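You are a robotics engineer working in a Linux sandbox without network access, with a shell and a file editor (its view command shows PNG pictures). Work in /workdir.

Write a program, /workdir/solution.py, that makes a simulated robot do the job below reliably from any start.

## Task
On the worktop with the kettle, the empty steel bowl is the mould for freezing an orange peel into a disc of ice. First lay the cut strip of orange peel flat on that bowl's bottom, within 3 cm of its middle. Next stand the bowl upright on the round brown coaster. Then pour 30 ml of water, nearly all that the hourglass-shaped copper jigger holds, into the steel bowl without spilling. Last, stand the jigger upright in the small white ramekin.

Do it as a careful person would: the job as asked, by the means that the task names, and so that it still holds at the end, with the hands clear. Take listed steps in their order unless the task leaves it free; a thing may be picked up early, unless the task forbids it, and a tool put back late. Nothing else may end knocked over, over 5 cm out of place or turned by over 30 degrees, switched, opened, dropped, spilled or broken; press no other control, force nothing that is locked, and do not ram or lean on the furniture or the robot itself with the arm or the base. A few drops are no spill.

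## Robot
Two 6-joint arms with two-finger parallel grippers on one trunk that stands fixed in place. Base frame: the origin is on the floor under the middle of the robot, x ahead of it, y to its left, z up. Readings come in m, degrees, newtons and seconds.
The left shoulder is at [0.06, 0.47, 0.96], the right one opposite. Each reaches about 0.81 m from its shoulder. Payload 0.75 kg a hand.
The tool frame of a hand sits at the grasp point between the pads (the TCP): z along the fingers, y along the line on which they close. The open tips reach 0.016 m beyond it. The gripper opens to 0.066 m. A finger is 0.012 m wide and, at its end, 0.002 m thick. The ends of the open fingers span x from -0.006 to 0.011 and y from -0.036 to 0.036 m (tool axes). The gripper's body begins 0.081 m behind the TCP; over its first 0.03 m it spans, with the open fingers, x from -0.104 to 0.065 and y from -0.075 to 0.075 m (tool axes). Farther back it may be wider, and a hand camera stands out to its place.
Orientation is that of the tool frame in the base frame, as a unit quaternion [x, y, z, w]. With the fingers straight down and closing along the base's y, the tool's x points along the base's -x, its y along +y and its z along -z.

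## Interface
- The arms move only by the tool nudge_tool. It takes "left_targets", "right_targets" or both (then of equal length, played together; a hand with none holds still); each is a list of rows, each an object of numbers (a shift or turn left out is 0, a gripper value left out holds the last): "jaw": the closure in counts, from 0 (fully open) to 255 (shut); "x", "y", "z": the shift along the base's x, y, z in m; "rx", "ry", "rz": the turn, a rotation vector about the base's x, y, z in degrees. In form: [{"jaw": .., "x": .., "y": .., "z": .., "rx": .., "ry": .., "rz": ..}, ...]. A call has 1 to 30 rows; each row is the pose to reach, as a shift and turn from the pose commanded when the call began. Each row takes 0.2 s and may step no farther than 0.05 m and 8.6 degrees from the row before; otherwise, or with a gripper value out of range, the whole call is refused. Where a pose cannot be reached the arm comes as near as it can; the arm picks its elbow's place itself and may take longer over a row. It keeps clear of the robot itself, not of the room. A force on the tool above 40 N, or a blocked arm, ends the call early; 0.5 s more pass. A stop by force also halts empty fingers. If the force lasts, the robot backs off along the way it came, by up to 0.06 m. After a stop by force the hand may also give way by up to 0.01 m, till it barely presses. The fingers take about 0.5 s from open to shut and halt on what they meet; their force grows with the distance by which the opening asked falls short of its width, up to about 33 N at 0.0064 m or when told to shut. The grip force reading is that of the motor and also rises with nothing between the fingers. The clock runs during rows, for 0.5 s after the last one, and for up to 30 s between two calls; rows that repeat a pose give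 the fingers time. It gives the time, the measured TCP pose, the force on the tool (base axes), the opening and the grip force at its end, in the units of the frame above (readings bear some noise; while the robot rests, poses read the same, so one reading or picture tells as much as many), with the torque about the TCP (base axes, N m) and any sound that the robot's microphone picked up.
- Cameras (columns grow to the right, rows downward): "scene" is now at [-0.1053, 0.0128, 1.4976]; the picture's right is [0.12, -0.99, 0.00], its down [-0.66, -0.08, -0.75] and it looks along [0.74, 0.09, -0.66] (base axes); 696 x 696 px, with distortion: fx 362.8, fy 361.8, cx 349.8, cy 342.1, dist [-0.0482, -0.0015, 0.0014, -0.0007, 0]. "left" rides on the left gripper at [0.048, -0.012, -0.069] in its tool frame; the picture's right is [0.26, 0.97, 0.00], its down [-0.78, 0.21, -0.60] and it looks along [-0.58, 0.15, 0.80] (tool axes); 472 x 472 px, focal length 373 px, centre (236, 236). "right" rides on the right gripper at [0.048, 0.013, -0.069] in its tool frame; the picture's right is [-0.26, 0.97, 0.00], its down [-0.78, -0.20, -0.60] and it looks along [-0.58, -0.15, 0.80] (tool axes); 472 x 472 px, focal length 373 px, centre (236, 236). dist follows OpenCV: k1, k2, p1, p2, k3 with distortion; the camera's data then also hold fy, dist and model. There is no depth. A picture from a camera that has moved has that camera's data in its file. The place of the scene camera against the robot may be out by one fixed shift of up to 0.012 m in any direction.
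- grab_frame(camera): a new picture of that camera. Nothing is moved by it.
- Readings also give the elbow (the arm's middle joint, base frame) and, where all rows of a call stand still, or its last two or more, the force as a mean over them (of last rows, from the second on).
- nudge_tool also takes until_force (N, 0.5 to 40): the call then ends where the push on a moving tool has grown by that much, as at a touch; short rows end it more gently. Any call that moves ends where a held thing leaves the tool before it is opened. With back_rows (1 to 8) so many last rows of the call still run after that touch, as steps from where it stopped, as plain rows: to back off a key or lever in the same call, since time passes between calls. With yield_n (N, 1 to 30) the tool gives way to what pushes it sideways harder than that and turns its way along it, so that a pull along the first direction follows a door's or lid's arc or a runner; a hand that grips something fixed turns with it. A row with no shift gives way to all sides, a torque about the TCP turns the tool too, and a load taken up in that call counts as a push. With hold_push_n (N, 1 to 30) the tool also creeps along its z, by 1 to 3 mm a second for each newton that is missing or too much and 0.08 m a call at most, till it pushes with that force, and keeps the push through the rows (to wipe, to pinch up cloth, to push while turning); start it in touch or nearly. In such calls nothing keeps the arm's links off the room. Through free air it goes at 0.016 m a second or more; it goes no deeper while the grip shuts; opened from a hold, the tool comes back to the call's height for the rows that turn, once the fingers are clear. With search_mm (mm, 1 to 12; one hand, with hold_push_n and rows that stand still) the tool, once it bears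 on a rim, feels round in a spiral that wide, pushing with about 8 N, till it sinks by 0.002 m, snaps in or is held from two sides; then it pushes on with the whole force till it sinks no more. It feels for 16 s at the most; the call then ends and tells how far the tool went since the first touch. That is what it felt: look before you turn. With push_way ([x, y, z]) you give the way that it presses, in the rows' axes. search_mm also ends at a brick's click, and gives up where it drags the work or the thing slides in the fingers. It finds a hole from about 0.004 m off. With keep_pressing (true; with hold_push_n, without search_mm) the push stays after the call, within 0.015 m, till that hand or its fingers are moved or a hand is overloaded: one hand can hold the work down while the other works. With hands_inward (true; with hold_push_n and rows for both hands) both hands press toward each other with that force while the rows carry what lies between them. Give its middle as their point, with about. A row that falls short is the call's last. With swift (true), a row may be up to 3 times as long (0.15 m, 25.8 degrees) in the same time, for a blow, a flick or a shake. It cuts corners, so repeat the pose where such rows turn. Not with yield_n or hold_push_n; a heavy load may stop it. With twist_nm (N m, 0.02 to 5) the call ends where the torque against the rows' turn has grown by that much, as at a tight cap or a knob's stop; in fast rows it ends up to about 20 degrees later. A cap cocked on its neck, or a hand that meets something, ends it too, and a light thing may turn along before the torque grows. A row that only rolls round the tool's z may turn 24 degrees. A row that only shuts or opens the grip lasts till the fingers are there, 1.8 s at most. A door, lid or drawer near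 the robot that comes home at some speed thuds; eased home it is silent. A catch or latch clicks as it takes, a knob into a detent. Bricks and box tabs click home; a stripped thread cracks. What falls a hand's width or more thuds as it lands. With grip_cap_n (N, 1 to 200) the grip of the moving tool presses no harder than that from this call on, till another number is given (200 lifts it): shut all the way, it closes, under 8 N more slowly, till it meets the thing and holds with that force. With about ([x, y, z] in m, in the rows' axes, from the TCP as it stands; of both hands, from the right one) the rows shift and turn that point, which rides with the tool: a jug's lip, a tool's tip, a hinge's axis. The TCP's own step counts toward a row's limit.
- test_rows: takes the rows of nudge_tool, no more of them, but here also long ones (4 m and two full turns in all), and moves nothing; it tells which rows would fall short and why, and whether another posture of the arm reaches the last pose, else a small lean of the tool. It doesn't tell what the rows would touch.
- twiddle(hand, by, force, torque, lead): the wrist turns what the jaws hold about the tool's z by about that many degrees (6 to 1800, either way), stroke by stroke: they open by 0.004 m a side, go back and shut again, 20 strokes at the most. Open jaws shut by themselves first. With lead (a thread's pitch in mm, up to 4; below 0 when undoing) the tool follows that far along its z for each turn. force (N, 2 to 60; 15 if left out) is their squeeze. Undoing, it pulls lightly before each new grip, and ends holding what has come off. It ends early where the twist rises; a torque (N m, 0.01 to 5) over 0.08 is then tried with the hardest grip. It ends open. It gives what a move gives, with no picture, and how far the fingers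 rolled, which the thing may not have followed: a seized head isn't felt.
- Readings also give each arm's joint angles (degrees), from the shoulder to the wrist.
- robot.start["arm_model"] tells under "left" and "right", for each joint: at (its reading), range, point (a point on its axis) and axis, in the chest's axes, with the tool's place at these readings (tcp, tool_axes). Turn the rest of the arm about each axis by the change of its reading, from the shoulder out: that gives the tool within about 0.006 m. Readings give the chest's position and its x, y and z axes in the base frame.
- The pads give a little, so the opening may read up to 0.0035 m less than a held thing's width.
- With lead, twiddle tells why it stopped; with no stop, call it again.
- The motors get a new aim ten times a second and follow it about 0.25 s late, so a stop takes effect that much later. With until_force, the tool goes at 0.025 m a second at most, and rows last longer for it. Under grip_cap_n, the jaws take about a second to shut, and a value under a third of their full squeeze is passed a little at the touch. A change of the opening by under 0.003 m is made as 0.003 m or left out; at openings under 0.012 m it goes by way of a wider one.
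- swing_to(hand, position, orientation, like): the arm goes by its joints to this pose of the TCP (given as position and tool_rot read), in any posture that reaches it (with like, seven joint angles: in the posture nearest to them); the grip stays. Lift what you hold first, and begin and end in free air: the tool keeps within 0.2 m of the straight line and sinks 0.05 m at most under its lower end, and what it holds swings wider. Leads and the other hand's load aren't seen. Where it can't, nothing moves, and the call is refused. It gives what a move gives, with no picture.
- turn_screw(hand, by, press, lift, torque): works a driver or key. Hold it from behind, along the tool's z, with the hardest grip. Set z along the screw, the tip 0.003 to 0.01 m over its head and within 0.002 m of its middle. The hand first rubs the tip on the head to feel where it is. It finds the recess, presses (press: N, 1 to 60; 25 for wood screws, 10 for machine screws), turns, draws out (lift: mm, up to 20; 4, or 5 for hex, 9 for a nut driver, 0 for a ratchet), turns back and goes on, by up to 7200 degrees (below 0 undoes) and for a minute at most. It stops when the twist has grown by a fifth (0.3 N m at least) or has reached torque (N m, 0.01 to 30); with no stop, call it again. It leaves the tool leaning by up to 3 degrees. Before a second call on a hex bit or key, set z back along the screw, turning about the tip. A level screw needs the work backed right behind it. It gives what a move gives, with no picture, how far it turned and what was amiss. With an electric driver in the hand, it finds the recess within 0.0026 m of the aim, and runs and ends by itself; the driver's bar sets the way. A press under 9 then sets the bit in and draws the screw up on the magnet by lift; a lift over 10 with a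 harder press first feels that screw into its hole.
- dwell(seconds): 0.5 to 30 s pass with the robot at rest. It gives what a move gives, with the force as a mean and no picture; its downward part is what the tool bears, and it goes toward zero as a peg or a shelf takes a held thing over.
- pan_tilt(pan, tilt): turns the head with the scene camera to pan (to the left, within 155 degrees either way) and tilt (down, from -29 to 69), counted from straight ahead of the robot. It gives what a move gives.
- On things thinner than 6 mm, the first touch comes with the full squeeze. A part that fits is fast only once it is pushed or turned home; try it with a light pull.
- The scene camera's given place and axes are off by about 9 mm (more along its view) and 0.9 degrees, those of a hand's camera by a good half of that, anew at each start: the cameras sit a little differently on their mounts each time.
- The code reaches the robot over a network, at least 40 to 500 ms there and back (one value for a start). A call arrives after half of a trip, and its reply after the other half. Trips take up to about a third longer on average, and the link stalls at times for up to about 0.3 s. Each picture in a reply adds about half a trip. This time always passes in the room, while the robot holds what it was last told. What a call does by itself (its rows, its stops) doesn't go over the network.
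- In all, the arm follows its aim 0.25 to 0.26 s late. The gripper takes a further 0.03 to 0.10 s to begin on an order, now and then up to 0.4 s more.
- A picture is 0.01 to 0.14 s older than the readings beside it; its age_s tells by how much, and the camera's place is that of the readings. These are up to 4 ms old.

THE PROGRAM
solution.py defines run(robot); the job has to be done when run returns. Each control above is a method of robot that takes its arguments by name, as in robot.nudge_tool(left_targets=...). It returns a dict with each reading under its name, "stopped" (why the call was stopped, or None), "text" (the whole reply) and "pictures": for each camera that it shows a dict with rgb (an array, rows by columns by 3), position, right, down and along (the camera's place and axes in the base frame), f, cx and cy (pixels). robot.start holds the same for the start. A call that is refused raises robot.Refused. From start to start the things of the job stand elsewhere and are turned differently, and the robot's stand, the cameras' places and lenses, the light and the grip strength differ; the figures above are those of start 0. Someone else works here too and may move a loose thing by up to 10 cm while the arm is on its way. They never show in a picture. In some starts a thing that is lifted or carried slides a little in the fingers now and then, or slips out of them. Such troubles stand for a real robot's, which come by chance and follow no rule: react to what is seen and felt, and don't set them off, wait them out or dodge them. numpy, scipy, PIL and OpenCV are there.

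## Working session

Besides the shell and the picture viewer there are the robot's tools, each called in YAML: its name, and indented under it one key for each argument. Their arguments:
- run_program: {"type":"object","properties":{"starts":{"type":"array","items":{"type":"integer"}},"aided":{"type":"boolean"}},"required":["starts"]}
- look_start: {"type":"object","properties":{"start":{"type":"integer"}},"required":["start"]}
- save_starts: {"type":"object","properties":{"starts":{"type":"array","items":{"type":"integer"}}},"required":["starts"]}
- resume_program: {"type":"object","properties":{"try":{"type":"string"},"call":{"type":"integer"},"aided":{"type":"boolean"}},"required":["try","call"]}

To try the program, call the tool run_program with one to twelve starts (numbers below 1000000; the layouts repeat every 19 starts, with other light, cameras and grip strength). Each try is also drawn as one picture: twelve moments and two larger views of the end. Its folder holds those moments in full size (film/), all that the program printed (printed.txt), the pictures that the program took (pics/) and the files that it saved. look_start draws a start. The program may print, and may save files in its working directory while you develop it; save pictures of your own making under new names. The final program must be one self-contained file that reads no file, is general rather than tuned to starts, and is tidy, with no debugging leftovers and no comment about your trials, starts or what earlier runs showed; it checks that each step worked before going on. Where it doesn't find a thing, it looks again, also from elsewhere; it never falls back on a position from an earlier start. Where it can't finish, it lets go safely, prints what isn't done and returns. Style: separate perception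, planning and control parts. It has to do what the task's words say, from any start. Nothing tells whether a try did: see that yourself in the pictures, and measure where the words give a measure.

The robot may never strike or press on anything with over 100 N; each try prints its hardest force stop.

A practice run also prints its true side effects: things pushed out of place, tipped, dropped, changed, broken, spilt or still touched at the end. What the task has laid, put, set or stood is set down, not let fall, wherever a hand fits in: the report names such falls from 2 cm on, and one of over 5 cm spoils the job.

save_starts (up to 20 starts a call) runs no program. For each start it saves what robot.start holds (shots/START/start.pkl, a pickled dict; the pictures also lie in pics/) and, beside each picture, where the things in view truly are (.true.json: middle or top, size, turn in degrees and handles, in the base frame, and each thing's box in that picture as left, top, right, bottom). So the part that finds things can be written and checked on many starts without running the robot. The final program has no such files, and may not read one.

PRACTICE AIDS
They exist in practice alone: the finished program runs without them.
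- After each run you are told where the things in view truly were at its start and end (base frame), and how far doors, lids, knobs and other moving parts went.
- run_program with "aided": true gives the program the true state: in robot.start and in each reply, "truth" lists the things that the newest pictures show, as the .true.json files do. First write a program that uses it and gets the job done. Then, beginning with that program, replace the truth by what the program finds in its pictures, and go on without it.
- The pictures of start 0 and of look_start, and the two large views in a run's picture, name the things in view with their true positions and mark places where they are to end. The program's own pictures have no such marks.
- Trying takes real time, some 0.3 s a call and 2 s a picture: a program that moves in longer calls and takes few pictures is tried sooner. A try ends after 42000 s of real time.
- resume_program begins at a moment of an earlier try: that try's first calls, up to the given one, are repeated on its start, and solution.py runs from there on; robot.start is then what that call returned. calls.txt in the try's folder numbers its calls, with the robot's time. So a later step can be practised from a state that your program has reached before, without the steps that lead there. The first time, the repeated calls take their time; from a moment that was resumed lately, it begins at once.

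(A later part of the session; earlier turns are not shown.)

View /workdir/pics/v.png

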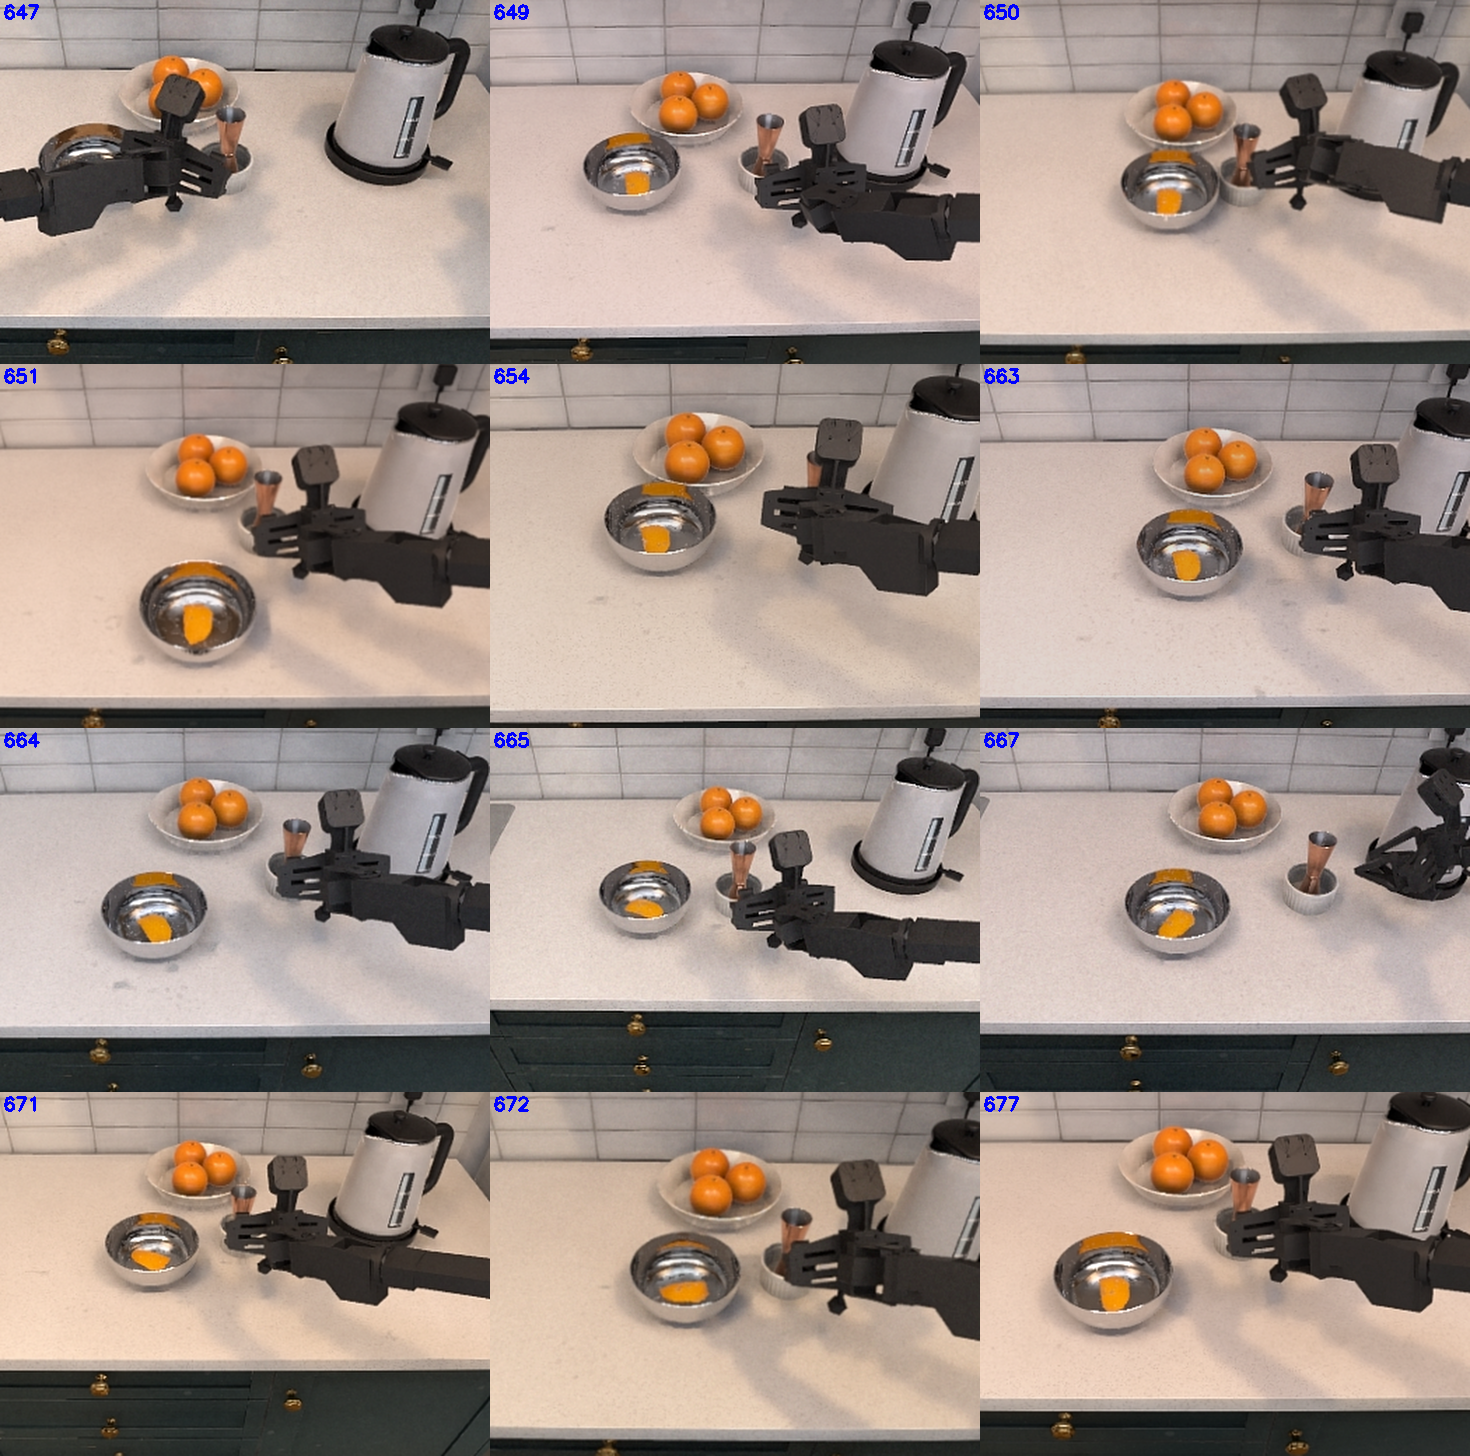

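View /workdir/runs/051_start654/film.png

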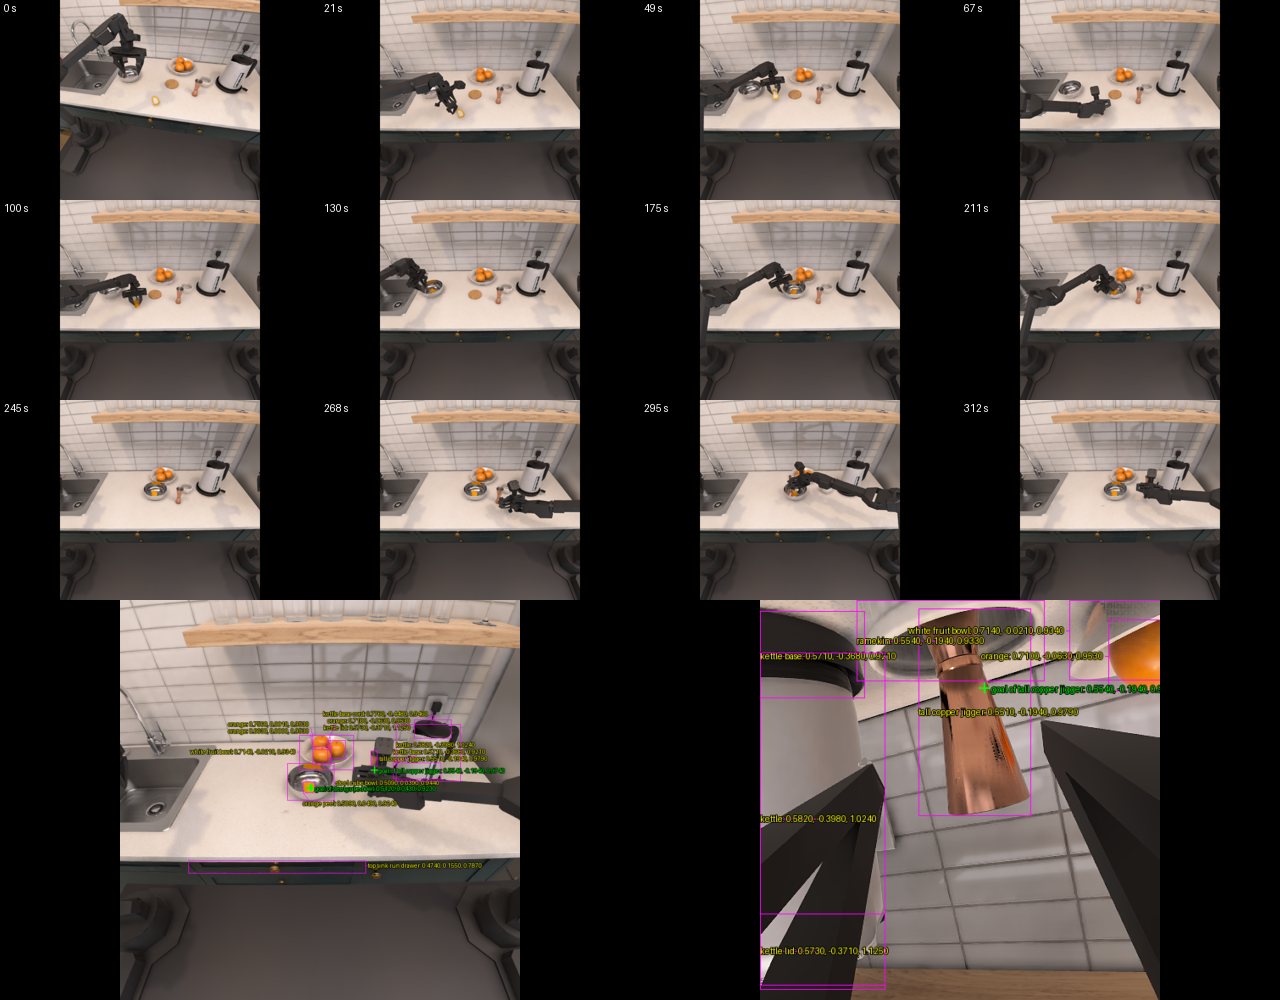

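```bash
cd /workdir && ls runs/051_start654/pics/*.png | xargs -n1 basename | tr '\n' ' '; echo; sed -n 115,185p runs/051_start654/calls.txt | cut -c1-170; ls runs/051_start647/pics/*.png | tail -14 | xargs -n1 basename | tr '\n' ' '; echo;  ls runs/051_start651/pics/*.png | xargs -n1 basename | tr '\n' ' '
```

```text
000_left.png 000_right.png 000_scene.png 002_scene.png 003_left.png 006_right.png 009_scene.png 010_scene.png 014_left.png 017_left.png 023_scene.png 024_left.png 026_left.png 039_left.png 043_left.png 047_scene.png 048_left.png 071_left.png 072_left.png 076_left.png 081_scene.png 082_left.png 084_left.png 096_left.png 099_left.png 105_scene.png 106_left.png 107_left.png 112_scene.png 121_left.png 122_scene.png 125_scene.png 126_left.png 129_left.png 137_scene.png 142_scene.png 148_scene.png 169_left.png 173_left.png 177_scene.png 178_scene.png 185_scene.png 186_left.png 189_left.png 199_scene.png 202_scene.png 218_left.png 222_left.png 226_scene.png 227_scene.png 228_scene.png 232_right.png 235_right.png 239_right.png 244_scene.png 245_right.png 249_right.png 252_right.png 259_right.png 264_scene.png 265_right.png 268_right.png 269_scene.png 272_scene.png 275_right.png 276_scene.png 
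115 140.7 s nudge_tool
116 142.0 s nudge_tool
117 143.0 s nudge_tool
118 143.1 s grab_frame
119 144.3 s nudge_tool
120 146.8 s nudge_tool
121 149.2 s nudge_tool
122 150.1 s nudge_tool
123 150.2 s grab_frame
124 152.3 s nudge_tool
125 153.3 s nudge_tool
126 155.1 s nudge_tool
127 156.2 s nudge_tool
128 157.0 s nudge_tool
129 157.1 s grab_frame
130 158.9 s nudge_tool
131 159.8 s nudge_tool
132 160.7 s nudge_tool
133 161.6 s nudge_tool
134 162.5 s nudge_tool
135 163.3 s nudge_tool
136 164.2 s nudge_tool
137 165.0 s nudge_tool
138 165.8 s nudge_tool
139 166.7 s nudge_tool
140 167.5 s nudge_tool
141 168.4 s nudge_tool
142 169.2 s nudge_tool
143 170.1 s nudge_tool
144 170.9 s nudge_tool
145 173.3 s nudge_tool
146 174.6 s nudge_tool
147 175.8 s nudge_tool
148 176.0 s grab_frame
149 177.6 s nudge_tool
150 180.0 s nudge_tool
151 182.4 s nudge_tool
152 182.6 s grab_frame
153 185.2 s nudge_tool
154 187.6 s nudge_tool
155 187.8 s grab_frame
156 188.2 s grab_frame
157 189.9 s nudge_tool
158 192.1 s nudge_tool
159 194.4 s nudge_tool
160 196.6 s nudge_tool
161 198.7 s nudge_tool
162 198.8 s grab_frame
163 199.2 s grab_frame
164 200.8 s nudge_tool
165 202.2 s nudge_tool
166 202.3 s grab_frame
167 203.7 s nudge_tool
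168 205.0 s nudge_tool
169 205.9 s nudge_tool
170 206.8 s nudge_tool
171 210.8 s nudge_tool
172 212.0 s nudge_tool
173 213.3 s nudge_tool
174 214.3 s nudge_tool
175 214.5 s grab_frame
176 216.9 s nudge_tool
177 218.0 s nudge_tool
178 218.2 s grab_frame
179 219.5 s nudge_tool
180 220.4 s nudge_tool
181 221.2 s nudge_tool
182 222.1 s nudge_tool
183 222.9 s nudge_tool
184 223.8 s nudge_tool
185 224.6 s nudge_tool
200_left.png 203_left.png 210_left.png 215_scene.png 216_left.png 219_scene.png 220_left.png 223_scene.png 224_left.png 227_left.png 228_scene.png 231_scene.png 234_left.png 235_scene.png 
000_left.png 000_right.png 000_scene.png 002_scene.png 003_left.png 007_right.png 009_scene.png 010_scene.png 016_left.png 021_left.png 027_scene.png 028_left.png 030_left.png 042_left.png 046_left.png 050_scene.png 051_left.png 052_left.png 059_scene.png 064_left.png 069_left.png 074_scene.png 075_left.png 077_left.png 090_left.png 094_left.png 098_scene.png 099_left.png 121_left.png 122_left.png 125_left.png 130_scene.png 131_left.png 133_left.png 145_left.png 149_left.png 154_scene.png 155_left.png 156_left.png 162_scene.png 169_left.png 171_scene.png 174_scene.png 175_left.png 178_left.png 186_scene.png 190_scene.png 204_left.png 208_left.png 212_scene.png 213_scene.png 214_scene.png 219_right.png 222_right.png 226_right.png 229_right.png 232_right.png 236_right.png 242_scene.png 243_right.png 247_right.png 250_right.png 257_right.png 261_scene.png 262_right.png 265_right.png 266_scene.png 269_scene.png 272_right.png 273_scene.png 
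```

```bash
cd /workdir/dev && python3 - <<'E'
import glob,cv2,numpy as np
t=[]
for s,ns in (('654',['125_scene','137_scene','142_scene','148_scene','169_left','173_left','177_scene','199_scene']),('647',['215_scene','224_left','228_scene','231_scene']),('651',['051_left','052_left','059_scene','064_left'])):
    for n in ns:
        im=cv2.imread(f'/workdir/runs/051_start{s}/pics/{n}.png')
        if 'scene' in n: im=im[200:440,200:440] if s!='651' else im[160:480,130:450]
        im=cv2.resize(im,(390,390),interpolation=cv2.INTER_LANCZOS4); im=np.clip(im*(205/np.percentile(im,85)),0,255).astype(np.uint8)
        cv2.putText(im,s+' '+n,(3,18),0,0.6,(255,0,0),2); t.append(im)
cv2.imwrite('/workdir/pics/v.png',np.vstack([np.hstack(t[i:i+4]) for i in range(0,16,4)]))
E
```

```text
(no output)
```

View /workdir/pics/v.png

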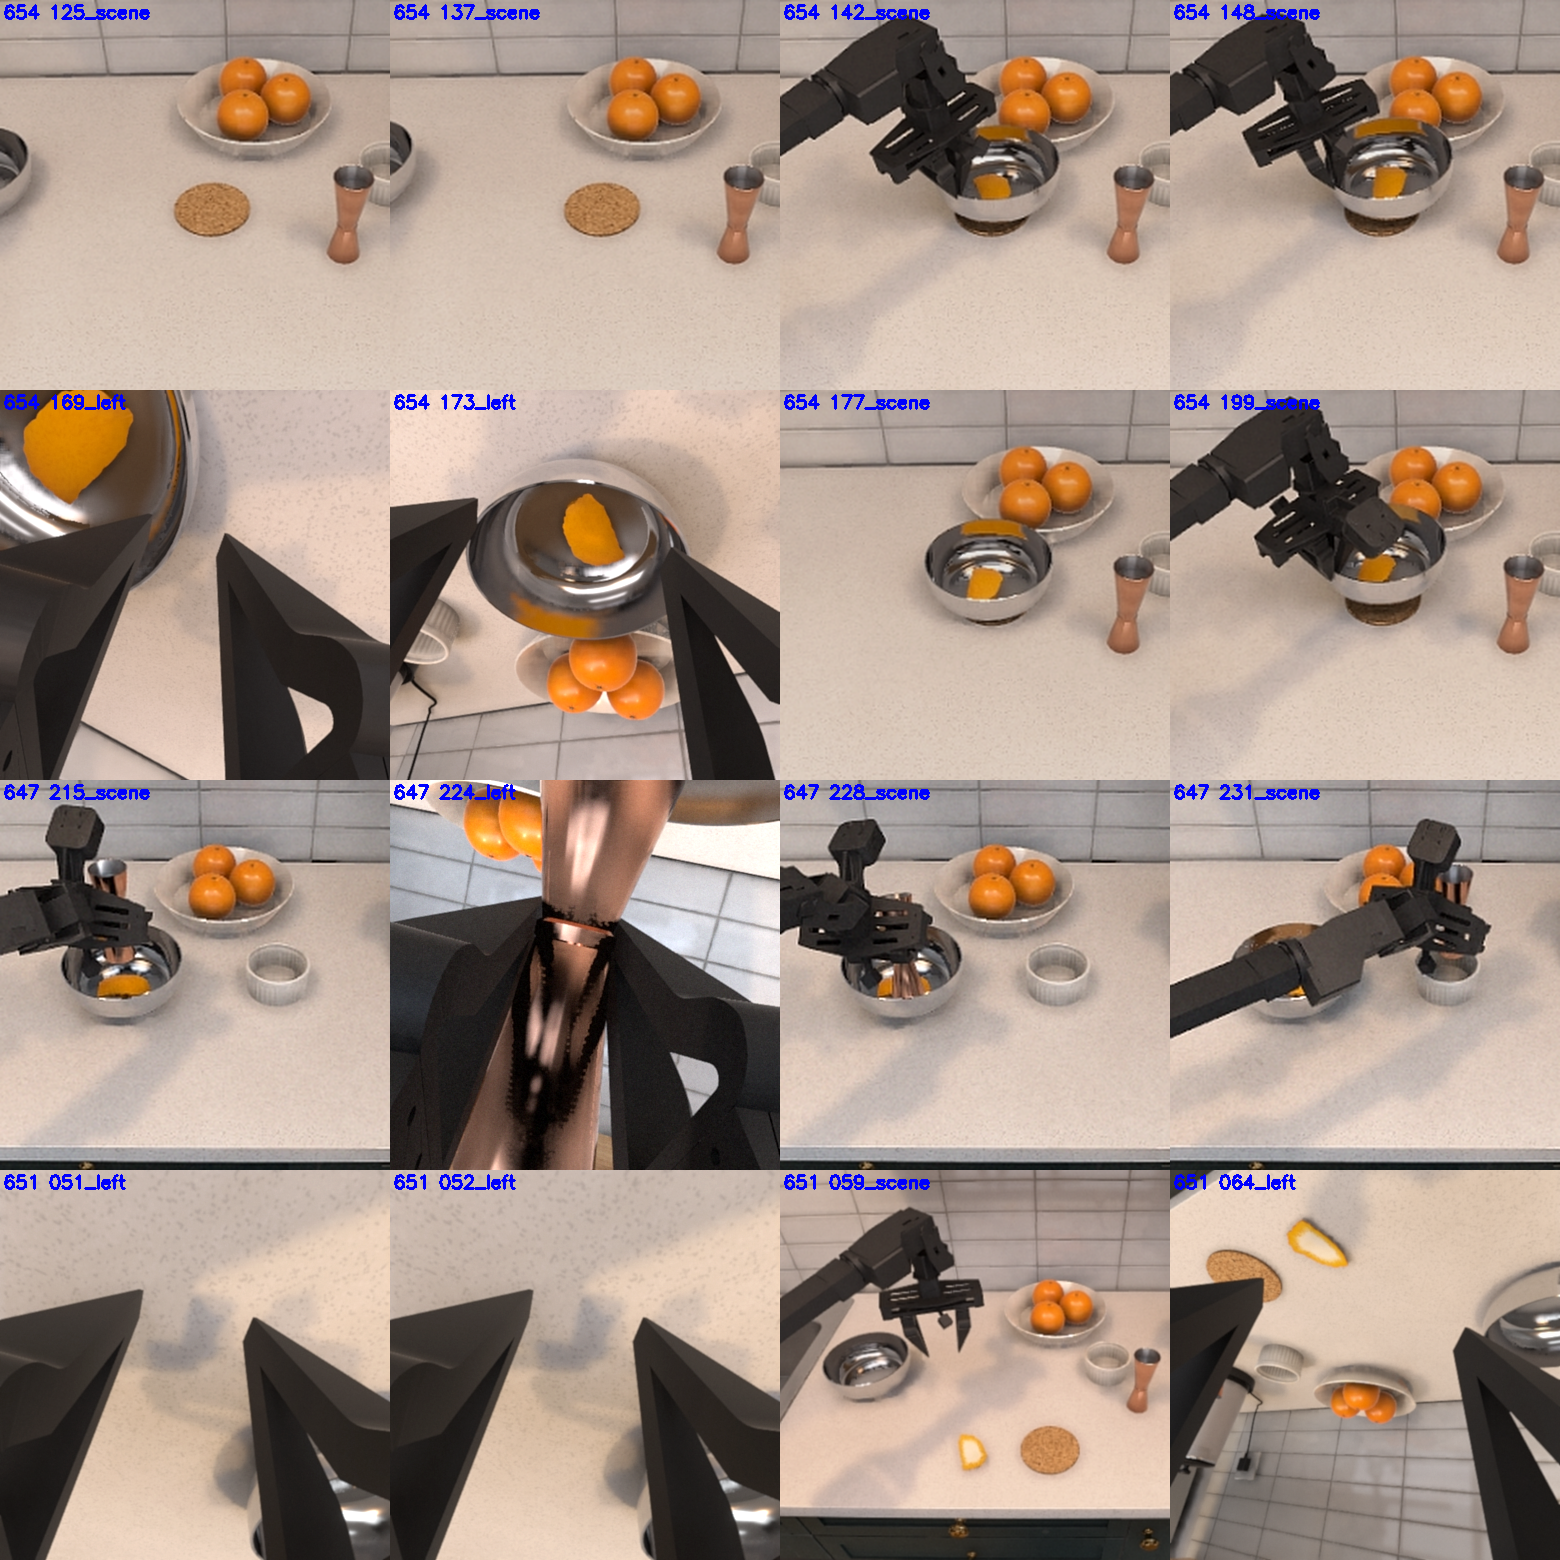

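run_program:
  starts: [674,675,676,678,679,680,681,692,1337,20481,77777,314159]

```text
start 674: the program ran to its end; ended at 247 s after 197 calls; force stops 0; side effects: none; picture: runs/052_start674/film.png
truly, at the start (base frame, m): orange peel middle [0.33, 0.18, 0.914]; steel cube bowl middle [0.564, 0.301, 0.938], turned 140.0 degrees; coaster middle [0.512, 0.097, 0.913], turned -95.0 degrees; tall copper jigger middle [0.354, -0.038, 0.971], turned -125.0 degrees; ramekin middle [0.484, -0.104, 0.933], turned 88.0 degrees; kettle switch middle [0.499, -0.403, 0.948], turned to 0.0 degrees (shut 0.0, open 14.0); kettle lid middle [0.573, -0.321, 1.125], turned to -0.0 degrees (shut 0.0, open 82.0); kettle middle [0.582, -0.348, 1.024], turned -70.0 degrees; kettle base middle [0.571, -0.318, 0.921], turned -70.0 degrees
truly, at the end (base frame, m): orange peel middle [0.504, 0.098, 0.924]; steel cube bowl middle [0.504, 0.096, 0.944], turned 112.0 degrees; tall copper jigger middle [0.484, -0.102, 0.979], turned -139.0 degrees; ramekin middle [0.484, -0.104, 0.933], turned 88.0 degrees; kettle lid middle [0.573, -0.321, 1.125], turned to -0.0 degrees (shut 0.0, open 82.0); kettle base middle [0.571, -0.318, 0.921], turned -70.0 degrees; kettle middle [0.582, -0.348, 1.024], turned -70.0 degrees; kettle switch middle [0.499, -0.403, 0.948], turned to 0.0 degrees (shut 0.0, open 14.0); orange middle [0.661, 0.053, 0.953]; orange middle [0.706, -0.011, 0.953]; white fruit bowl middle [0.707, 0.035, 0.934], turned -90.0 degrees; orange middle [0.754, 0.051, 0.953]; top sink run drawer middle [0.474, 0.205, 0.787], slid to 0.0 (shut 0.0, open 0.475)
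truly, parts that move: kettle switch turns from 0 (shut) to 14 (open) degrees: 0 at the start, 0 to 0 on the way, 0 at the end; kettle lid turns from 0 (shut) to 82 (open) degrees: -0 at the start, -0 to -0 on the way, -0 at the end; top sink run drawer slides from 0 (shut) to 475 (open) mm: 0 at the start, 0 to 0 on the way, 0 at the end; second sink run drawer slides from 0 (shut) to 475 (open) mm: 0 at the start, 0 to 0 on the way, 0 at the end
Done.

start 675: the program ran to its end; ended at 247 s after 208 calls; force stops 0; side effects: none; picture: runs/052_start675/film.png
truly, at the start (base frame, m): orange peel middle [0.43, 0.18, 0.914]; steel cube bowl middle [0.577, 0.377, 0.938], turned 76.0 degrees; coaster middle [0.486, 0.097, 0.913], turned 136.0 degrees; tall copper jigger middle [0.451, -0.114, 0.971], turned -150.0 degrees; ramekin middle [0.627, -0.104, 0.933], turned -108.0 degrees; kettle switch middle [0.599, -0.403, 0.948], turned to 0.0 degrees (shut 0.0, open 14.0); kettle lid middle [0.673, -0.321, 1.125], turned to -0.0 degrees (shut 0.0, open 82.0); kettle middle [0.682, -0.348, 1.024], turned -70.0 degrees
truly, at the end (base frame, m): orange peel middle [0.49, 0.101, 0.924]; steel cube bowl middle [0.484, 0.099, 0.944], turned 49.0 degrees; tall copper jigger middle [0.632, -0.103, 0.979], turned -159.0 degrees; ramekin middle [0.627, -0.104, 0.933], turned -108.0 degrees; kettle lid middle [0.673, -0.321, 1.125], turned to -0.0 degrees (shut 0.0, open 82.0); kettle base middle [0.671, -0.318, 0.921], turned -70.0 degrees; kettle middle [0.682, -0.348, 1.024], turned -70.0 degrees; orange middle [0.761, 0.053, 0.953]; orange middle [0.806, -0.011, 0.953]; kettle switch middle [0.599, -0.403, 0.948], turned to 0.0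 degrees (shut 0.0, open 14.0); white fruit bowl middle [0.807, 0.035, 0.934], turned -90.0 degrees; orange middle [0.854, 0.051, 0.953]; top sink run drawer middle [0.574, 0.205, 0.787], slid to 0.0 (shut 0.0, open 0.475); kettle base cord middle [0.876, -0.398, 0.946]
truly, parts that move: kettle switch turns from 0 (shut) to 14 (open) degrees: 0 at the start, 0 to 0 on the way, 0 at the end; kettle lid turns from 0 (shut) to 82 (open) degrees: -0 at the start, -0 to -0 on the way, -0 at the end; top sink run drawer slides from 0 (shut) to 475 (open) mm: 0 at the start, 0 to 0 on the way, 0 at the end; second sink run drawer slides from 0 (shut) to 475 (open) mm: 0 at the start, 0 to 0 on the way, 0 at the end; third sink run drawer slides from 0 (shut) to 475 (open) mm: 0 at the start, 0 to 0 on the way, 0 at the end
Done.

start 676: the program ran to its end; ended at 275 s after 211 calls; force stops 0; side effects: none; picture: runs/052_start676/film.png
truly, at the start (base frame, m): orange peel middle [0.38, 0.13, 0.914]; steel cube bowl middle [0.562, 0.32, 0.938], turned -31.0 degrees; coaster middle [0.544, 0.067, 0.913], turned 58.0 degrees; tall copper jigger middle [0.478, -0.069, 0.971], turned -121.0 degrees; ramekin middle [0.524, -0.187, 0.933], turned -6.0 degrees; kettle switch middle [0.549, -0.453, 0.948], turned to 0.0 degrees (shut 0.0, open 14.0); kettle lid middle [0.623, -0.371, 1.125], turned to -0.0 degrees (shut 0.0, open 82.0); kettle middle [0.632, -0.398, 1.024], turned -70.0 degrees; kettle base middle [0.621, -0.368, 0.921], turned -70.0 degrees
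truly, at the end (base frame, m): orange peel middle [0.542, 0.074, 0.924]; steel cube bowl middle [0.543, 0.067, 0.944], turned -48.0 degrees; tall copper jigger middle [0.519, -0.188, 0.979], turned -97.0 degrees; ramekin middle [0.524, -0.187, 0.933], turned -6.0 degrees; kettle base middle [0.621, -0.368, 0.921], turned -70.0 degrees; kettle lid middle [0.623, -0.371, 1.125], turned to -0.0 degrees (shut 0.0, open 82.0); kettle middle [0.632, -0.398, 1.024], turned -70.0 degrees; kettle switch middle [0.549, -0.453, 0.948], turned to 0.0 degrees (shut 0.0, open 14.0); orange middle [0.711, 0.003, 0.953]; orange middle [0.756, -0.061, 0.953]; white fruit bowl middle [0.757, -0.015, 0.934], turned -90.0 degrees; orange middle [0.804, 0.001, 0.953]; top sink run drawer middle [0.524, 0.155, 0.787], slid to 0.0 (shut 0.0, open 0.475)
truly, parts that move: kettle switch turns from 0 (shut) to 14 (open) degrees: 0 at the start, 0 to 0 on the way, 0 at the end; kettle lid turns from 0 (shut) to 82 (open) degrees: -0 at the start, -0 to -0 on the way, -0 at the end; top sink run drawer slides from 0 (shut) to 475 (open) mm: 0 at the start, 0 to 0 on the way, 0 at the end; second sink run drawer slides from 0 (shut) to 475 (open) mm: 0 at the start, 0 to 0 on the way, 0 at the end; third sink run drawer slides from 0 (shut) to 475 (open) mm: 0 at the start, 0 to 0 on the way, 0 at the end
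Done.

start 678: the program ran to its end; ended at 309 s after 211 calls; force stops 0; side effects: none; picture: runs/052_start678/film.png
truly, at the start (base frame, m): orange peel middle [0.38, 0.13, 0.914]; steel cube bowl middle [0.484, 0.301, 0.938], turned 171.0 degrees; coaster middle [0.428, 0.005, 0.913], turned 142.0 degrees; tall copper jigger middle [0.544, -0.177, 0.971], turned -88.0 degrees; ramekin middle [0.58, -0.083, 0.933], turned -93.0 degrees; kettle switch middle [0.549, -0.453, 0.948], turned to 0.0 degrees (shut 0.0, open 14.0); kettle lid middle [0.623, -0.371, 1.125], turned to -0.0 degrees (shut 0.0, open 82.0); kettle middle [0.632, -0.398, 1.024], turned -70.0 degrees; kettle base middle [0.621, -0.368, 0.921], turned -70.0 degrees
truly, at the end (base frame, m): orange peel middle [0.429, 0.009, 0.924]; steel cube bowl middle [0.425, 0.005, 0.944], turned 141.0 degrees; tall copper jigger middle [0.585, -0.078, 0.979], turned -45.0 degrees; ramekin middle [0.58, -0.083, 0.933], turned -93.0 degrees; orange middle [0.711, 0.003, 0.953]; orange middle [0.756, -0.061, 0.953]; kettle lid middle [0.623, -0.371, 1.125], turned to -0.0 degrees (shut 0.0, open 82.0); kettle base middle [0.621, -0.368, 0.921], turned -70.0 degrees; kettle middle [0.632, -0.398, 1.024], turned -70.0 degrees; white fruit bowl middle [0.757, -0.015, 0.934], turned -90.0 degrees; orange middle [0.804, 0.001, 0.953]; kettle switch middle [0.549, -0.453, 0.948], turned to 0.0 degrees (shut 0.0, open 14.0); top sink run drawer middle [0.524, 0.155, 0.787], slid to 0.0 (shut 0.0, open 0.475); kettle base cord middle [0.826, -0.448, 0.946]
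truly, parts that move: kettle switch turns from 0 (shut) to 14 (open) degrees: 0 at the start, 0 to 0 on the way, 0 at the end; kettle lid turns from 0 (shut) to 82 (open) degrees: -0 at the start, -0 to -0 on the way, -0 at the end; top sink run drawer slides from 0 (shut) to 475 (open) mm: 0 at the start, 0 to 0 on the way, 0 at the end; second sink run drawer slides from 0 (shut) to 475 (open) mm: 0 at the start, 0 to 0 on the way, 0 at the end; third sink run drawer slides from 0 (shut) to 475 (open) mm: 0 at the start, 0 to 0 on the way, 0 at the end
Done.

start 679: the program ran to its end; ended at 239 s after 197 calls; force stops 0; side effects: none; picture: runs/052_start679/film.png
truly, at the start (base frame, m): orange peel middle [0.38, 0.08, 0.914]; steel cube bowl middle [0.421, 0.246, 0.938], turned -16.0 degrees; coaster middle [0.436, -0.01, 0.913], turned 119.0 degrees; tall copper jigger middle [0.463, -0.122, 0.971], turned 109.0 degrees; ramekin middle [0.576, -0.095, 0.933], turned 98.0 degrees
truly, at the end (base frame, m): orange peel middle [0.432, 0.006, 0.924]; steel cube bowl middle [0.435, -0.006, 0.944], turned -49.0 degrees; tall copper jigger middle [0.578, -0.096, 0.979], turned 75.0 degrees; ramekin middle [0.576, -0.095, 0.933], turned 98.0 degrees; orange middle [0.711, -0.047, 0.953]; orange middle [0.756, -0.112, 0.953]; white fruit bowl middle [0.757, -0.065, 0.934], turned -90.0 degrees; kettle lid middle [0.622, -0.421, 1.125], turned to -0.0 degrees (shut 0.0, open 82.0); kettle base middle [0.621, -0.418, 0.921], turned -70.0 degrees; kettle middle [0.632, -0.448, 1.024], turned -70.0 degrees; orange middle [0.804, -0.049, 0.953]; kettle switch middle [0.549, -0.503, 0.948], turned to 0.0 degrees (shut 0.0, open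 14.0); top sink run drawer middle [0.524, 0.105, 0.787], slid to 0.0 (shut 0.0, open 0.475)
truly, parts that move: kettle lid turns from 0 (shut) to 82 (open) degrees: -0 at the start, -0 to -0 on the way, -0 at the end; kettle switch turns from 0 (shut) to 14 (open) degrees: 0 at the start, 0 to 0 on the way, 0 at the end; top sink run drawer slides from 0 (shut) to 475 (open) mm: 0 at the start, 0 to 0 on the way, 0 at the end; second sink run drawer slides from 0 (shut) to 475 (open) mm: 0 at the start, 0 to 0 on the way, 0 at the end; third sink run drawer slides from 0 (shut) to 475 (open) mm: 0 at the start, 0 to 0 on the way, 0 at the end
Trouble: the peel has slipped from the fingers
Done.

start 680: the program ran to its end; ended at 315 s after 216 calls; force stops 0; side effects: none; picture: runs/052_start680/film.png
truly, at the start (base frame, m): orange peel middle [0.43, 0.13, 0.914]; steel cube bowl middle [0.546, 0.331, 0.938], turned -73.0 degrees; coaster middle [0.523, 0.038, 0.913], turned 90.0 degrees; tall copper jigger middle [0.409, -0.111, 0.971], turned 159.0 degrees; ramekin middle [0.623, -0.135, 0.933], turned 158.0 degrees; kettle switch middle [0.599, -0.453, 0.948], turned to 0.0 degrees (shut 0.0, open 14.0); kettle lid middle [0.673, -0.371, 1.125], turned to -0.0 degrees (shut 0.0, open 82.0); kettle middle [0.682, -0.398, 1.024], turned -70.0 degrees
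truly, at the end (base frame, m): orange peel middle [0.511, 0.039, 0.924]; steel cube bowl middle [0.518, 0.037, 0.944], turned -109.0 degrees; tall copper jigger middle [0.625, -0.136, 0.979], turned 143.0 degrees; ramekin middle [0.623, -0.135, 0.933], turned 158.0 degrees; orange middle [0.761, 0.003, 0.953]; kettle lid middle [0.673, -0.371, 1.125], turned to -0.0 degrees (shut 0.0, open 82.0); kettle base middle [0.671, -0.368, 0.921], turned -70.0 degrees; kettle middle [0.682, -0.398, 1.024], turned -70.0 degrees; orange middle [0.806, -0.061, 0.953]; white fruit bowl middle [0.807, -0.015, 0.934], turned -90.0 degrees; orange middle [0.854, 0.001, 0.953]; top sink run drawer middle [0.574, 0.155, 0.787], slid to 0.0 (shut 0.0, open 0.475)
truly, parts that move: kettle switch turns from 0 (shut) to 14 (open) degrees: 0 at the start, 0 to 0 on the way, 0 at the end; kettle lid turns from 0 (shut) to 82 (open) degrees: -0 at the start, -0 to -0 on the way, -0 at the end; top sink run drawer slides from 0 (shut) to 475 (open) mm: 0 at the start, 0 to 0 on the way, 0 at the end; second sink run drawer slides from 0 (shut) to 475 (open) mm: 0 at the start, 0 to 0 on the way, 0 at the end; third sink run drawer slides from 0 (shut) to 475 (open) mm: 0 at the start, 0 to 0 on the way, 0 at the end
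Done.

start 681: the program ran to its end; ended at 350 s after 222 calls; force stops 0; side effects: none; picture: runs/052_start681/film.png
truly, at the start (base frame, m): orange peel middle [0.33, 0.13, 0.914]; steel cube bowl middle [0.397, 0.266, 0.938], turned 18.0 degrees; coaster middle [0.349, 0.029, 0.913], turned 139.0 degrees; tall copper jigger middle [0.333, -0.217, 0.971], turned 76.0 degrees; ramekin middle [0.481, -0.047, 0.933], turned 95.0 degrees; kettle switch middle [0.499, -0.453, 0.948], turned to 0.0 degrees (shut 0.0, open 14.0); kettle lid middle [0.573, -0.371, 1.125], turned to -0.0 degrees (shut 0.0, open 82.0); kettle middle [0.582, -0.398, 1.024], turned -70.0 degrees; kettle base middle [0.571, -0.368, 0.921], turned -70.0 degrees; top sink run drawer middle [0.474, 0.155, 0.787], slid to 0.0 (shut 0.0, open 0.475)
truly, at the end (base frame, m): orange peel middle [0.343, 0.021, 0.924]; steel cube bowl middle [0.351, 0.025, 0.944], turned -23.0 degrees; tall copper jigger middle [0.474, -0.044, 0.979], turned 79.0 degrees; ramekin middle [0.481, -0.047, 0.933], turned 95.0 degrees; orange middle [0.661, 0.003, 0.953]; orange middle [0.706, -0.061, 0.953]; white fruit bowl middle [0.707, -0.015, 0.934], turned -90.0 degrees; kettle lid middle [0.573, -0.371, 1.125], turned to -0.0 degrees (shut 0.0, open 82.0); kettle base middle [0.571, -0.368, 0.921], turned -70.0 degrees; kettle middle [0.582, -0.398, 1.024], turned -70.0 degrees; orange middle [0.754, 0.001, 0.953]; kettle switch middle [0.499, -0.453, 0.948], turned to 0.0 degrees (shut 0.0, open 14.0); top sink run drawer middle [0.474, 0.155, 0.787], slid to 0.0 (shut 0.0, open 0.475)
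truly, parts that move: kettle switch turns from 0 (shut) to 14 (open) degrees: 0 at the start, 0 to 0 on the way, 0 at the end; kettle lid turns from 0 (shut) to 82 (open) degrees: -0 at the start, -0 to -0 on the way, -0 at the end; top sink run drawer slides from 0 (shut) to 475 (open) mm: 0 at the start, 0 to 0 on the way, 0 at the end; second sink run drawer slides from 0 (shut) to 475 (open) mm: 0 at the start, 0 to 0 on the way, 0 at the end; tap lever turns from 0 (shut) to 40 (open) degrees: 0 at the start, 0 to 0 on the way, 0 at the end
Done.

start 692: the program ran to its end; ended at 256 s after 221 calls; force stops 0; side effects: none; picture: runs/052_start692/film.png
truly, at the start (base frame, m): orange peel middle [0.33, 0.13, 0.914]; steel cube bowl middle [0.539, 0.376, 0.938], turned -31.0 degrees; coaster middle [0.51, 0.044, 0.913], turned -103.0 degrees; tall copper jigger middle [0.432, -0.12, 0.971], turned -86.0 degrees; ramekin middle [0.554, -0.194, 0.933], turned -178.0 degrees; kettle switch middle [0.499, -0.453, 0.948], turned to 0.0 degrees (shut 0.0, open 14.0); kettle lid middle [0.573, -0.371, 1.125], turned to -0.0 degrees (shut 0.0, open 82.0); kettle middle [0.582, -0.398, 1.024], turned -70.0 degrees; kettle base middle [0.571, -0.368, 0.921], turned -70.0 degrees; top sink run drawer middle [0.474, 0.155, 0.787], slid to 0.0 (shut 0.0, open 0.475)
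truly, at the end (base frame, m): orange peel middle [0.511, 0.035, 0.924]; steel cube bowl middle [0.507, 0.045, 0.944], turned -56.0 degrees; tall copper jigger middle [0.554, -0.194, 0.979], turned -115.0 degrees; ramekin middle [0.554, -0.194, 0.933], turned -178.0 degrees; kettle lid middle [0.573, -0.371, 1.125], turned to -0.0 degrees (shut 0.0, open 82.0); kettle base middle [0.571, -0.368, 0.921], turned -70.0 degrees; kettle middle [0.582, -0.398, 1.024], turned -70.0 degrees; orange middle [0.661, 0.003, 0.953]; orange middle [0.706, -0.061, 0.953]; white fruit bowl middle [0.707, -0.015, 0.934], turned -90.0 degrees; orange middle [0.754, 0.001, 0.953]; top sink run drawer middle [0.474, 0.155, 0.787], slid to 0.0 (shut 0.0, open 0.475); kettle base cord middle [0.776, -0.448, 0.946]
truly, parts that move: kettle switch turns from 0 (shut) to 14 (open) degrees: 0 at the start, 0 to 0 on the way, 0 at the end; kettle lid turns from 0 (shut) to 82 (open) degrees: -0 at the start, -0 to -0 on the way, -0 at the end; top sink run drawer slides from 0 (shut) to 475 (open) mm: 0 at the start, 0 to 0 on the way, 0 at the end; second sink run drawer slides from 0 (shut) to 475 (open) mm: 0 at the start, 0 to 0 on the way, 0 at the end; tap lever turns from 0 (shut) to 40 (open) degrees: 0 at the start, 0 to 0 on the way, 0 at the end; tap spout turns from 0 (shut) to 60 (open) degrees: 0 at the start, 0 to 0 on the way, 0 at the end
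Done.

start 1337: the program ran to its end; ended at 268 s after 208 calls; force stops 0; side effects: none; picture: runs/052_start1337/film.png
truly, at the start (base frame, m): orange peel middle [0.33, 0.08, 0.914]; steel cube bowl middle [0.356, 0.212, 0.938], turned -155.0 degrees; coaster middle [0.464, -0.004, 0.913], turned 12.0 degrees; tall copper jigger middle [0.295, -0.258, 0.971], turned 82.0 degrees; ramekin middle [0.492, -0.164, 0.933], turned -91.0 degrees; top sink run drawer middle [0.474, 0.105, 0.787], slid to 0.0 (shut 0.0, open 0.475); kettle lid middle [0.572, -0.421, 1.125], turned to -0.0 degrees (shut 0.0, open 82.0); orange middle [0.661, -0.047, 0.953]
truly, at the end (base frame, m): orange peel middle [0.465, -0.004, 0.924]; steel cube bowl middle [0.464, -0.004, 0.944], turned -166.0 degrees; tall copper jigger middle [0.491, -0.163, 0.979], turned 64.0 degrees; ramekin middle [0.492, -0.164, 0.933], turned -91.0 degrees; orange middle [0.661, -0.047, 0.953]; kettle lid middle [0.572, -0.421, 1.125], turned to -0.0 degrees (shut 0.0, open 82.0); orange middle [0.706, -0.112, 0.953]; kettle base middle [0.571, -0.418, 0.921], turned -70.0 degrees; kettle middle [0.582, -0.448, 1.024], turned -70.0 degrees; white fruit bowl middle [0.707, -0.065, 0.934], turned -90.0 degrees; kettle switch middle [0.499, -0.503, 0.948], turned to 0.0 degrees (shut 0.0, open 14.0); orange middle [0.754, -0.049, 0.953]; top sink run drawer middle [0.474, 0.105, 0.787], slid to 0.0 (shut 0.0, open 0.475)
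truly, parts that move: top sink run drawer slides from 0 (shut) to 475 (open) mm: 0 at the start, 0 to 0 on the way, 0 at the end; kettle lid turns from 0 (shut) to 82 (open) degrees: -0 at the start, -0 to -0 on the way, -0 at the end; kettle switch turns from 0 (shut) to 14 (open) degrees: 0 at the start, 0 to 0 on the way, 0 at the end; second sink run drawer slides from 0 (shut) to 475 (open) mm: 0 at the start, 0 to 0 on the way, 0 at the end; tap lever turns from 0 (shut) to 40 (open) degrees: 0 at the start, 0 to 0 on the way, 0 at the end
Done.

start 20481: the program ran to its end; ended at 234 s after 194 calls; force stops 0; side effects: none; picture: runs/052_start20481/film.png
truly, at the start (base frame, m): orange peel middle [0.38, 0.13, 0.914]; steel cube bowl middle [0.4, 0.333, 0.938], turned 30.0 degrees; coaster middle [0.463, 0.067, 0.913], turned -161.0 degrees; tall copper jigger middle [0.368, -0.111, 0.971], turned -44.0 degrees; ramekin middle [0.57, -0.161, 0.933], turned -89.0 degrees; kettle switch middle [0.549, -0.453, 0.948], turned to 0.0 degrees (shut 0.0, open 14.0); kettle lid middle [0.623, -0.371, 1.125], turned to -0.0 degrees (shut 0.0, open 82.0); kettle middle [0.632, -0.398, 1.024], turned -70.0 degrees; kettle base middle [0.621, -0.368, 0.921], turned -70.0 degrees
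truly, at the end (base frame, m): orange peel middle [0.456, 0.066, 0.924]; steel cube bowl middle [0.457, 0.068, 0.944], turned 0.0 degrees; tall copper jigger middle [0.572, -0.159, 0.979], turned -62.0 degrees; ramekin middle [0.57, -0.161, 0.933], turned -89.0 degrees; kettle lid middle [0.623, -0.371, 1.125], turned to -0.0 degrees (shut 0.0, open 82.0); kettle base middle [0.621, -0.368, 0.921], turned -70.0 degrees; kettle middle [0.632, -0.398, 1.024], turned -70.0 degrees; orange middle [0.711, 0.003, 0.953]; kettle switch middle [0.549, -0.453, 0.948], turned to 0.0 degrees (shut 0.0, open 14.0); orange middle [0.756, -0.061, 0.953]; white fruit bowl middle [0.757, -0.015, 0.934], turned -90.0 degrees; orange middle [0.804, 0.001, 0.953]; top sink run drawer middle [0.524, 0.155, 0.787], slid to 0.0 (shut 0.0, open 0.475); kettle base cord middle [0.826, -0.448, 0.946]
truly, parts that move: kettle switch turns from 0 (shut) to 14 (open) degrees: 0 at the start, 0 to 0 on the way, 0 at the end; kettle lid turns from 0 (shut) to 82 (open) degrees: -0 at the start, -0 to -0 on the way, -0 at the end; top sink run drawer slides from 0 (shut) to 475 (open) mm: 0 at the start, 0 to 0 on the way, 0 at the end; second sink run drawer slides from 0 (shut) to 475 (open) mm: 0 at the start, 0 to 0 on the way, 0 at the end; third sink run drawer slides from 0 (shut) to 475 (open) mm: 0 at the start, 0 to 0 on the way, 0 at the end
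Done.

start 77777: the program ran to its end; ended at 405 s after 351 calls; force stops 0; side effects: none; picture: runs/052_start77777/film.png
truly, at the start (base frame, m): orange peel middle [0.43, 0.18, 0.914]; steel cube bowl middle [0.577, 0.377, 0.938], turned 76.0 degrees; coaster middle [0.486, 0.097, 0.913], turned 136.0 degrees; tall copper jigger middle [0.451, -0.114, 0.971], turned -150.0 degrees; ramekin middle [0.627, -0.104, 0.933], turned -108.0 degrees; kettle switch middle [0.599, -0.403, 0.948], turned to 0.0 degrees (shut 0.0, open 14.0); kettle lid middle [0.673, -0.321, 1.125], turned to -0.0 degrees (shut 0.0, open 82.0); kettle middle [0.682, -0.348, 1.024], turned -70.0 degrees
truly, at the end (base frame, m): orange peel middle [0.49, 0.1, 0.924]; steel cube bowl middle [0.488, 0.098, 0.944], turned 51.0 degrees; tall copper jigger middle [0.628, -0.102, 0.979], turned -152.0 degrees; ramekin middle [0.627, -0.104, 0.933], turned -108.0 degrees; kettle lid middle [0.673, -0.321, 1.125], turned to -0.0 degrees (shut 0.0, open 82.0); kettle base middle [0.671, -0.318, 0.921], turned -70.0 degrees; kettle middle [0.682, -0.348, 1.024], turned -70.0 degrees; orange middle [0.761, 0.053, 0.953]; orange middle [0.806, -0.011, 0.953]; white fruit bowl middle [0.807, 0.035, 0.934], turned -90.0 degrees; orange middle [0.854, 0.051, 0.953]; top sink run drawer middle [0.574, 0.205, 0.787], slid to 0.0 (shut 0.0, open 0.475); kettle base cord middle [0.876, -0.398, 0.946]
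truly, parts that move: kettle switch turns from 0 (shut) to 14 (open) degrees: 0 at the start, 0 to 0 on the way, 0 at the end; kettle lid turns from 0 (shut) to 82 (open) degrees: -0 at the start, -0 to -0 on the way, -0 at the end; top sink run drawer slides from 0 (shut) to 475 (open) mm: 0 at the start, 0 to 0 on the way, 0 at the end; second sink run drawer slides from 0 (shut) to 475 (open) mm: 0 at the start, 0 to 0 on the way, 0 at the end; third sink run drawer slides from 0 (shut) to 475 (open) mm: 0 at the start, 0 to 0 on the way, 0 at the end
Trouble: the peel has slipped from the fingers
Trouble: the peel has not turned over
Trouble: the peel has not turned over
Done.

start 314159: the program ran to its end; ended at 262 s after 208 calls; force stops 0; side effects: none; picture: runs/052_start314159/film.png
truly, at the start (base frame, m): orange peel middle [0.38, 0.13, 0.914]; steel cube bowl middle [0.484, 0.301, 0.938], turned 171.0 degrees; coaster middle [0.428, 0.005, 0.913], turned 142.0 degrees; tall copper jigger middle [0.544, -0.177, 0.971], turned -88.0 degrees; ramekin middle [0.58, -0.083, 0.933], turned -93.0 degrees; kettle lid middle [0.622, -0.371, 1.125], turned to -0.0 degrees (shut 0.0, open 82.0)
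truly, at the end (base frame, m): orange peel middle [0.436, 0.008, 0.924]; steel cube bowl middle [0.431, 0.001, 0.944], turned 140.0 degrees; tall copper jigger middle [0.583, -0.078, 0.979], turned -42.0 degrees; ramekin middle [0.58, -0.083, 0.933], turned -93.0 degrees; orange middle [0.711, 0.003, 0.953]; orange middle [0.756, -0.062, 0.953]; kettle lid middle [0.622, -0.371, 1.125], turned to -0.0 degrees (shut 0.0, open 82.0); kettle base middle [0.621, -0.368, 0.921], turned -70.0 degrees; kettle middle [0.632, -0.398, 1.024], turned -70.0 degrees; white fruit bowl middle [0.757, -0.015, 0.934], turned -90.0 degrees; kettle switch middle [0.549, -0.453, 0.948], turned to 0.0 degrees (shut 0.0, open 14.0); orange middle [0.804, 0.001, 0.953]; top sink run drawer middle [0.524, 0.155, 0.787], slid to 0.0 (shut 0.0, open 0.475); kettle base cord middle [0.825, -0.448, 0.946]
truly, parts that move: kettle lid turns from 0 (shut) to 82 (open) degrees: -0 at the start, -0 to -0 on the way, -0 at the end; kettle switch turns from 0 (shut) to 14 (open) degrees: 0 at the start, 0 to 0 on the way, 0 at the end; top sink run drawer slides from 0 (shut) to 475 (open) mm: 0 at the start, 0 to 0 on the way, 0 at the end; second sink run drawer slides from 0 (shut) to 475 (open) mm: 0 at the start, 0 to 0 on the way, 0 at the end; third sink run drawer slides from 0 (shut) to 475 (open) mm: 0 at the start, 0 to 0 on the way, 0 at the end
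Done.
```

```bash
cd /workdir && md5sum solution.py runs/051_start647/solution.py runs/052_start674/solution.py && cd dev && python3 - <<'E'
import glob,cv2,numpy as np
t=[]
for f in sorted(glob.glob('/workdir/runs/052*')):
    p=sorted(glob.glob(f+'/pics/*_scene.png'))[-1]; im=cv2.imread(p)[200:460,210:560]
    im=cv2.resize(im,None,fx=1.4,fy=1.4,interpolation=cv2.INTER_LANCZOS4); im=np.clip(im*(205/np.percentile(im,85)),0,255).astype(np.uint8)
    cv2.putText(im,f.split('start')[-1],(3,18),0,0.6,(255,0,0),2); t.append(im)
cv2.imwrite('/workdir/pics/v.png',np.vstack([np.hstack(t[i:i+3]) for i in range(0,12,3)]))
E
```

```text
4079fab87c5531aee359eb5cbeb74838  solution.py
4079fab87c5531aee359eb5cbeb74838  runs/051_start647/solution.py
4079fab87c5531aee359eb5cbeb74838  runs/052_start674/solution.py
```

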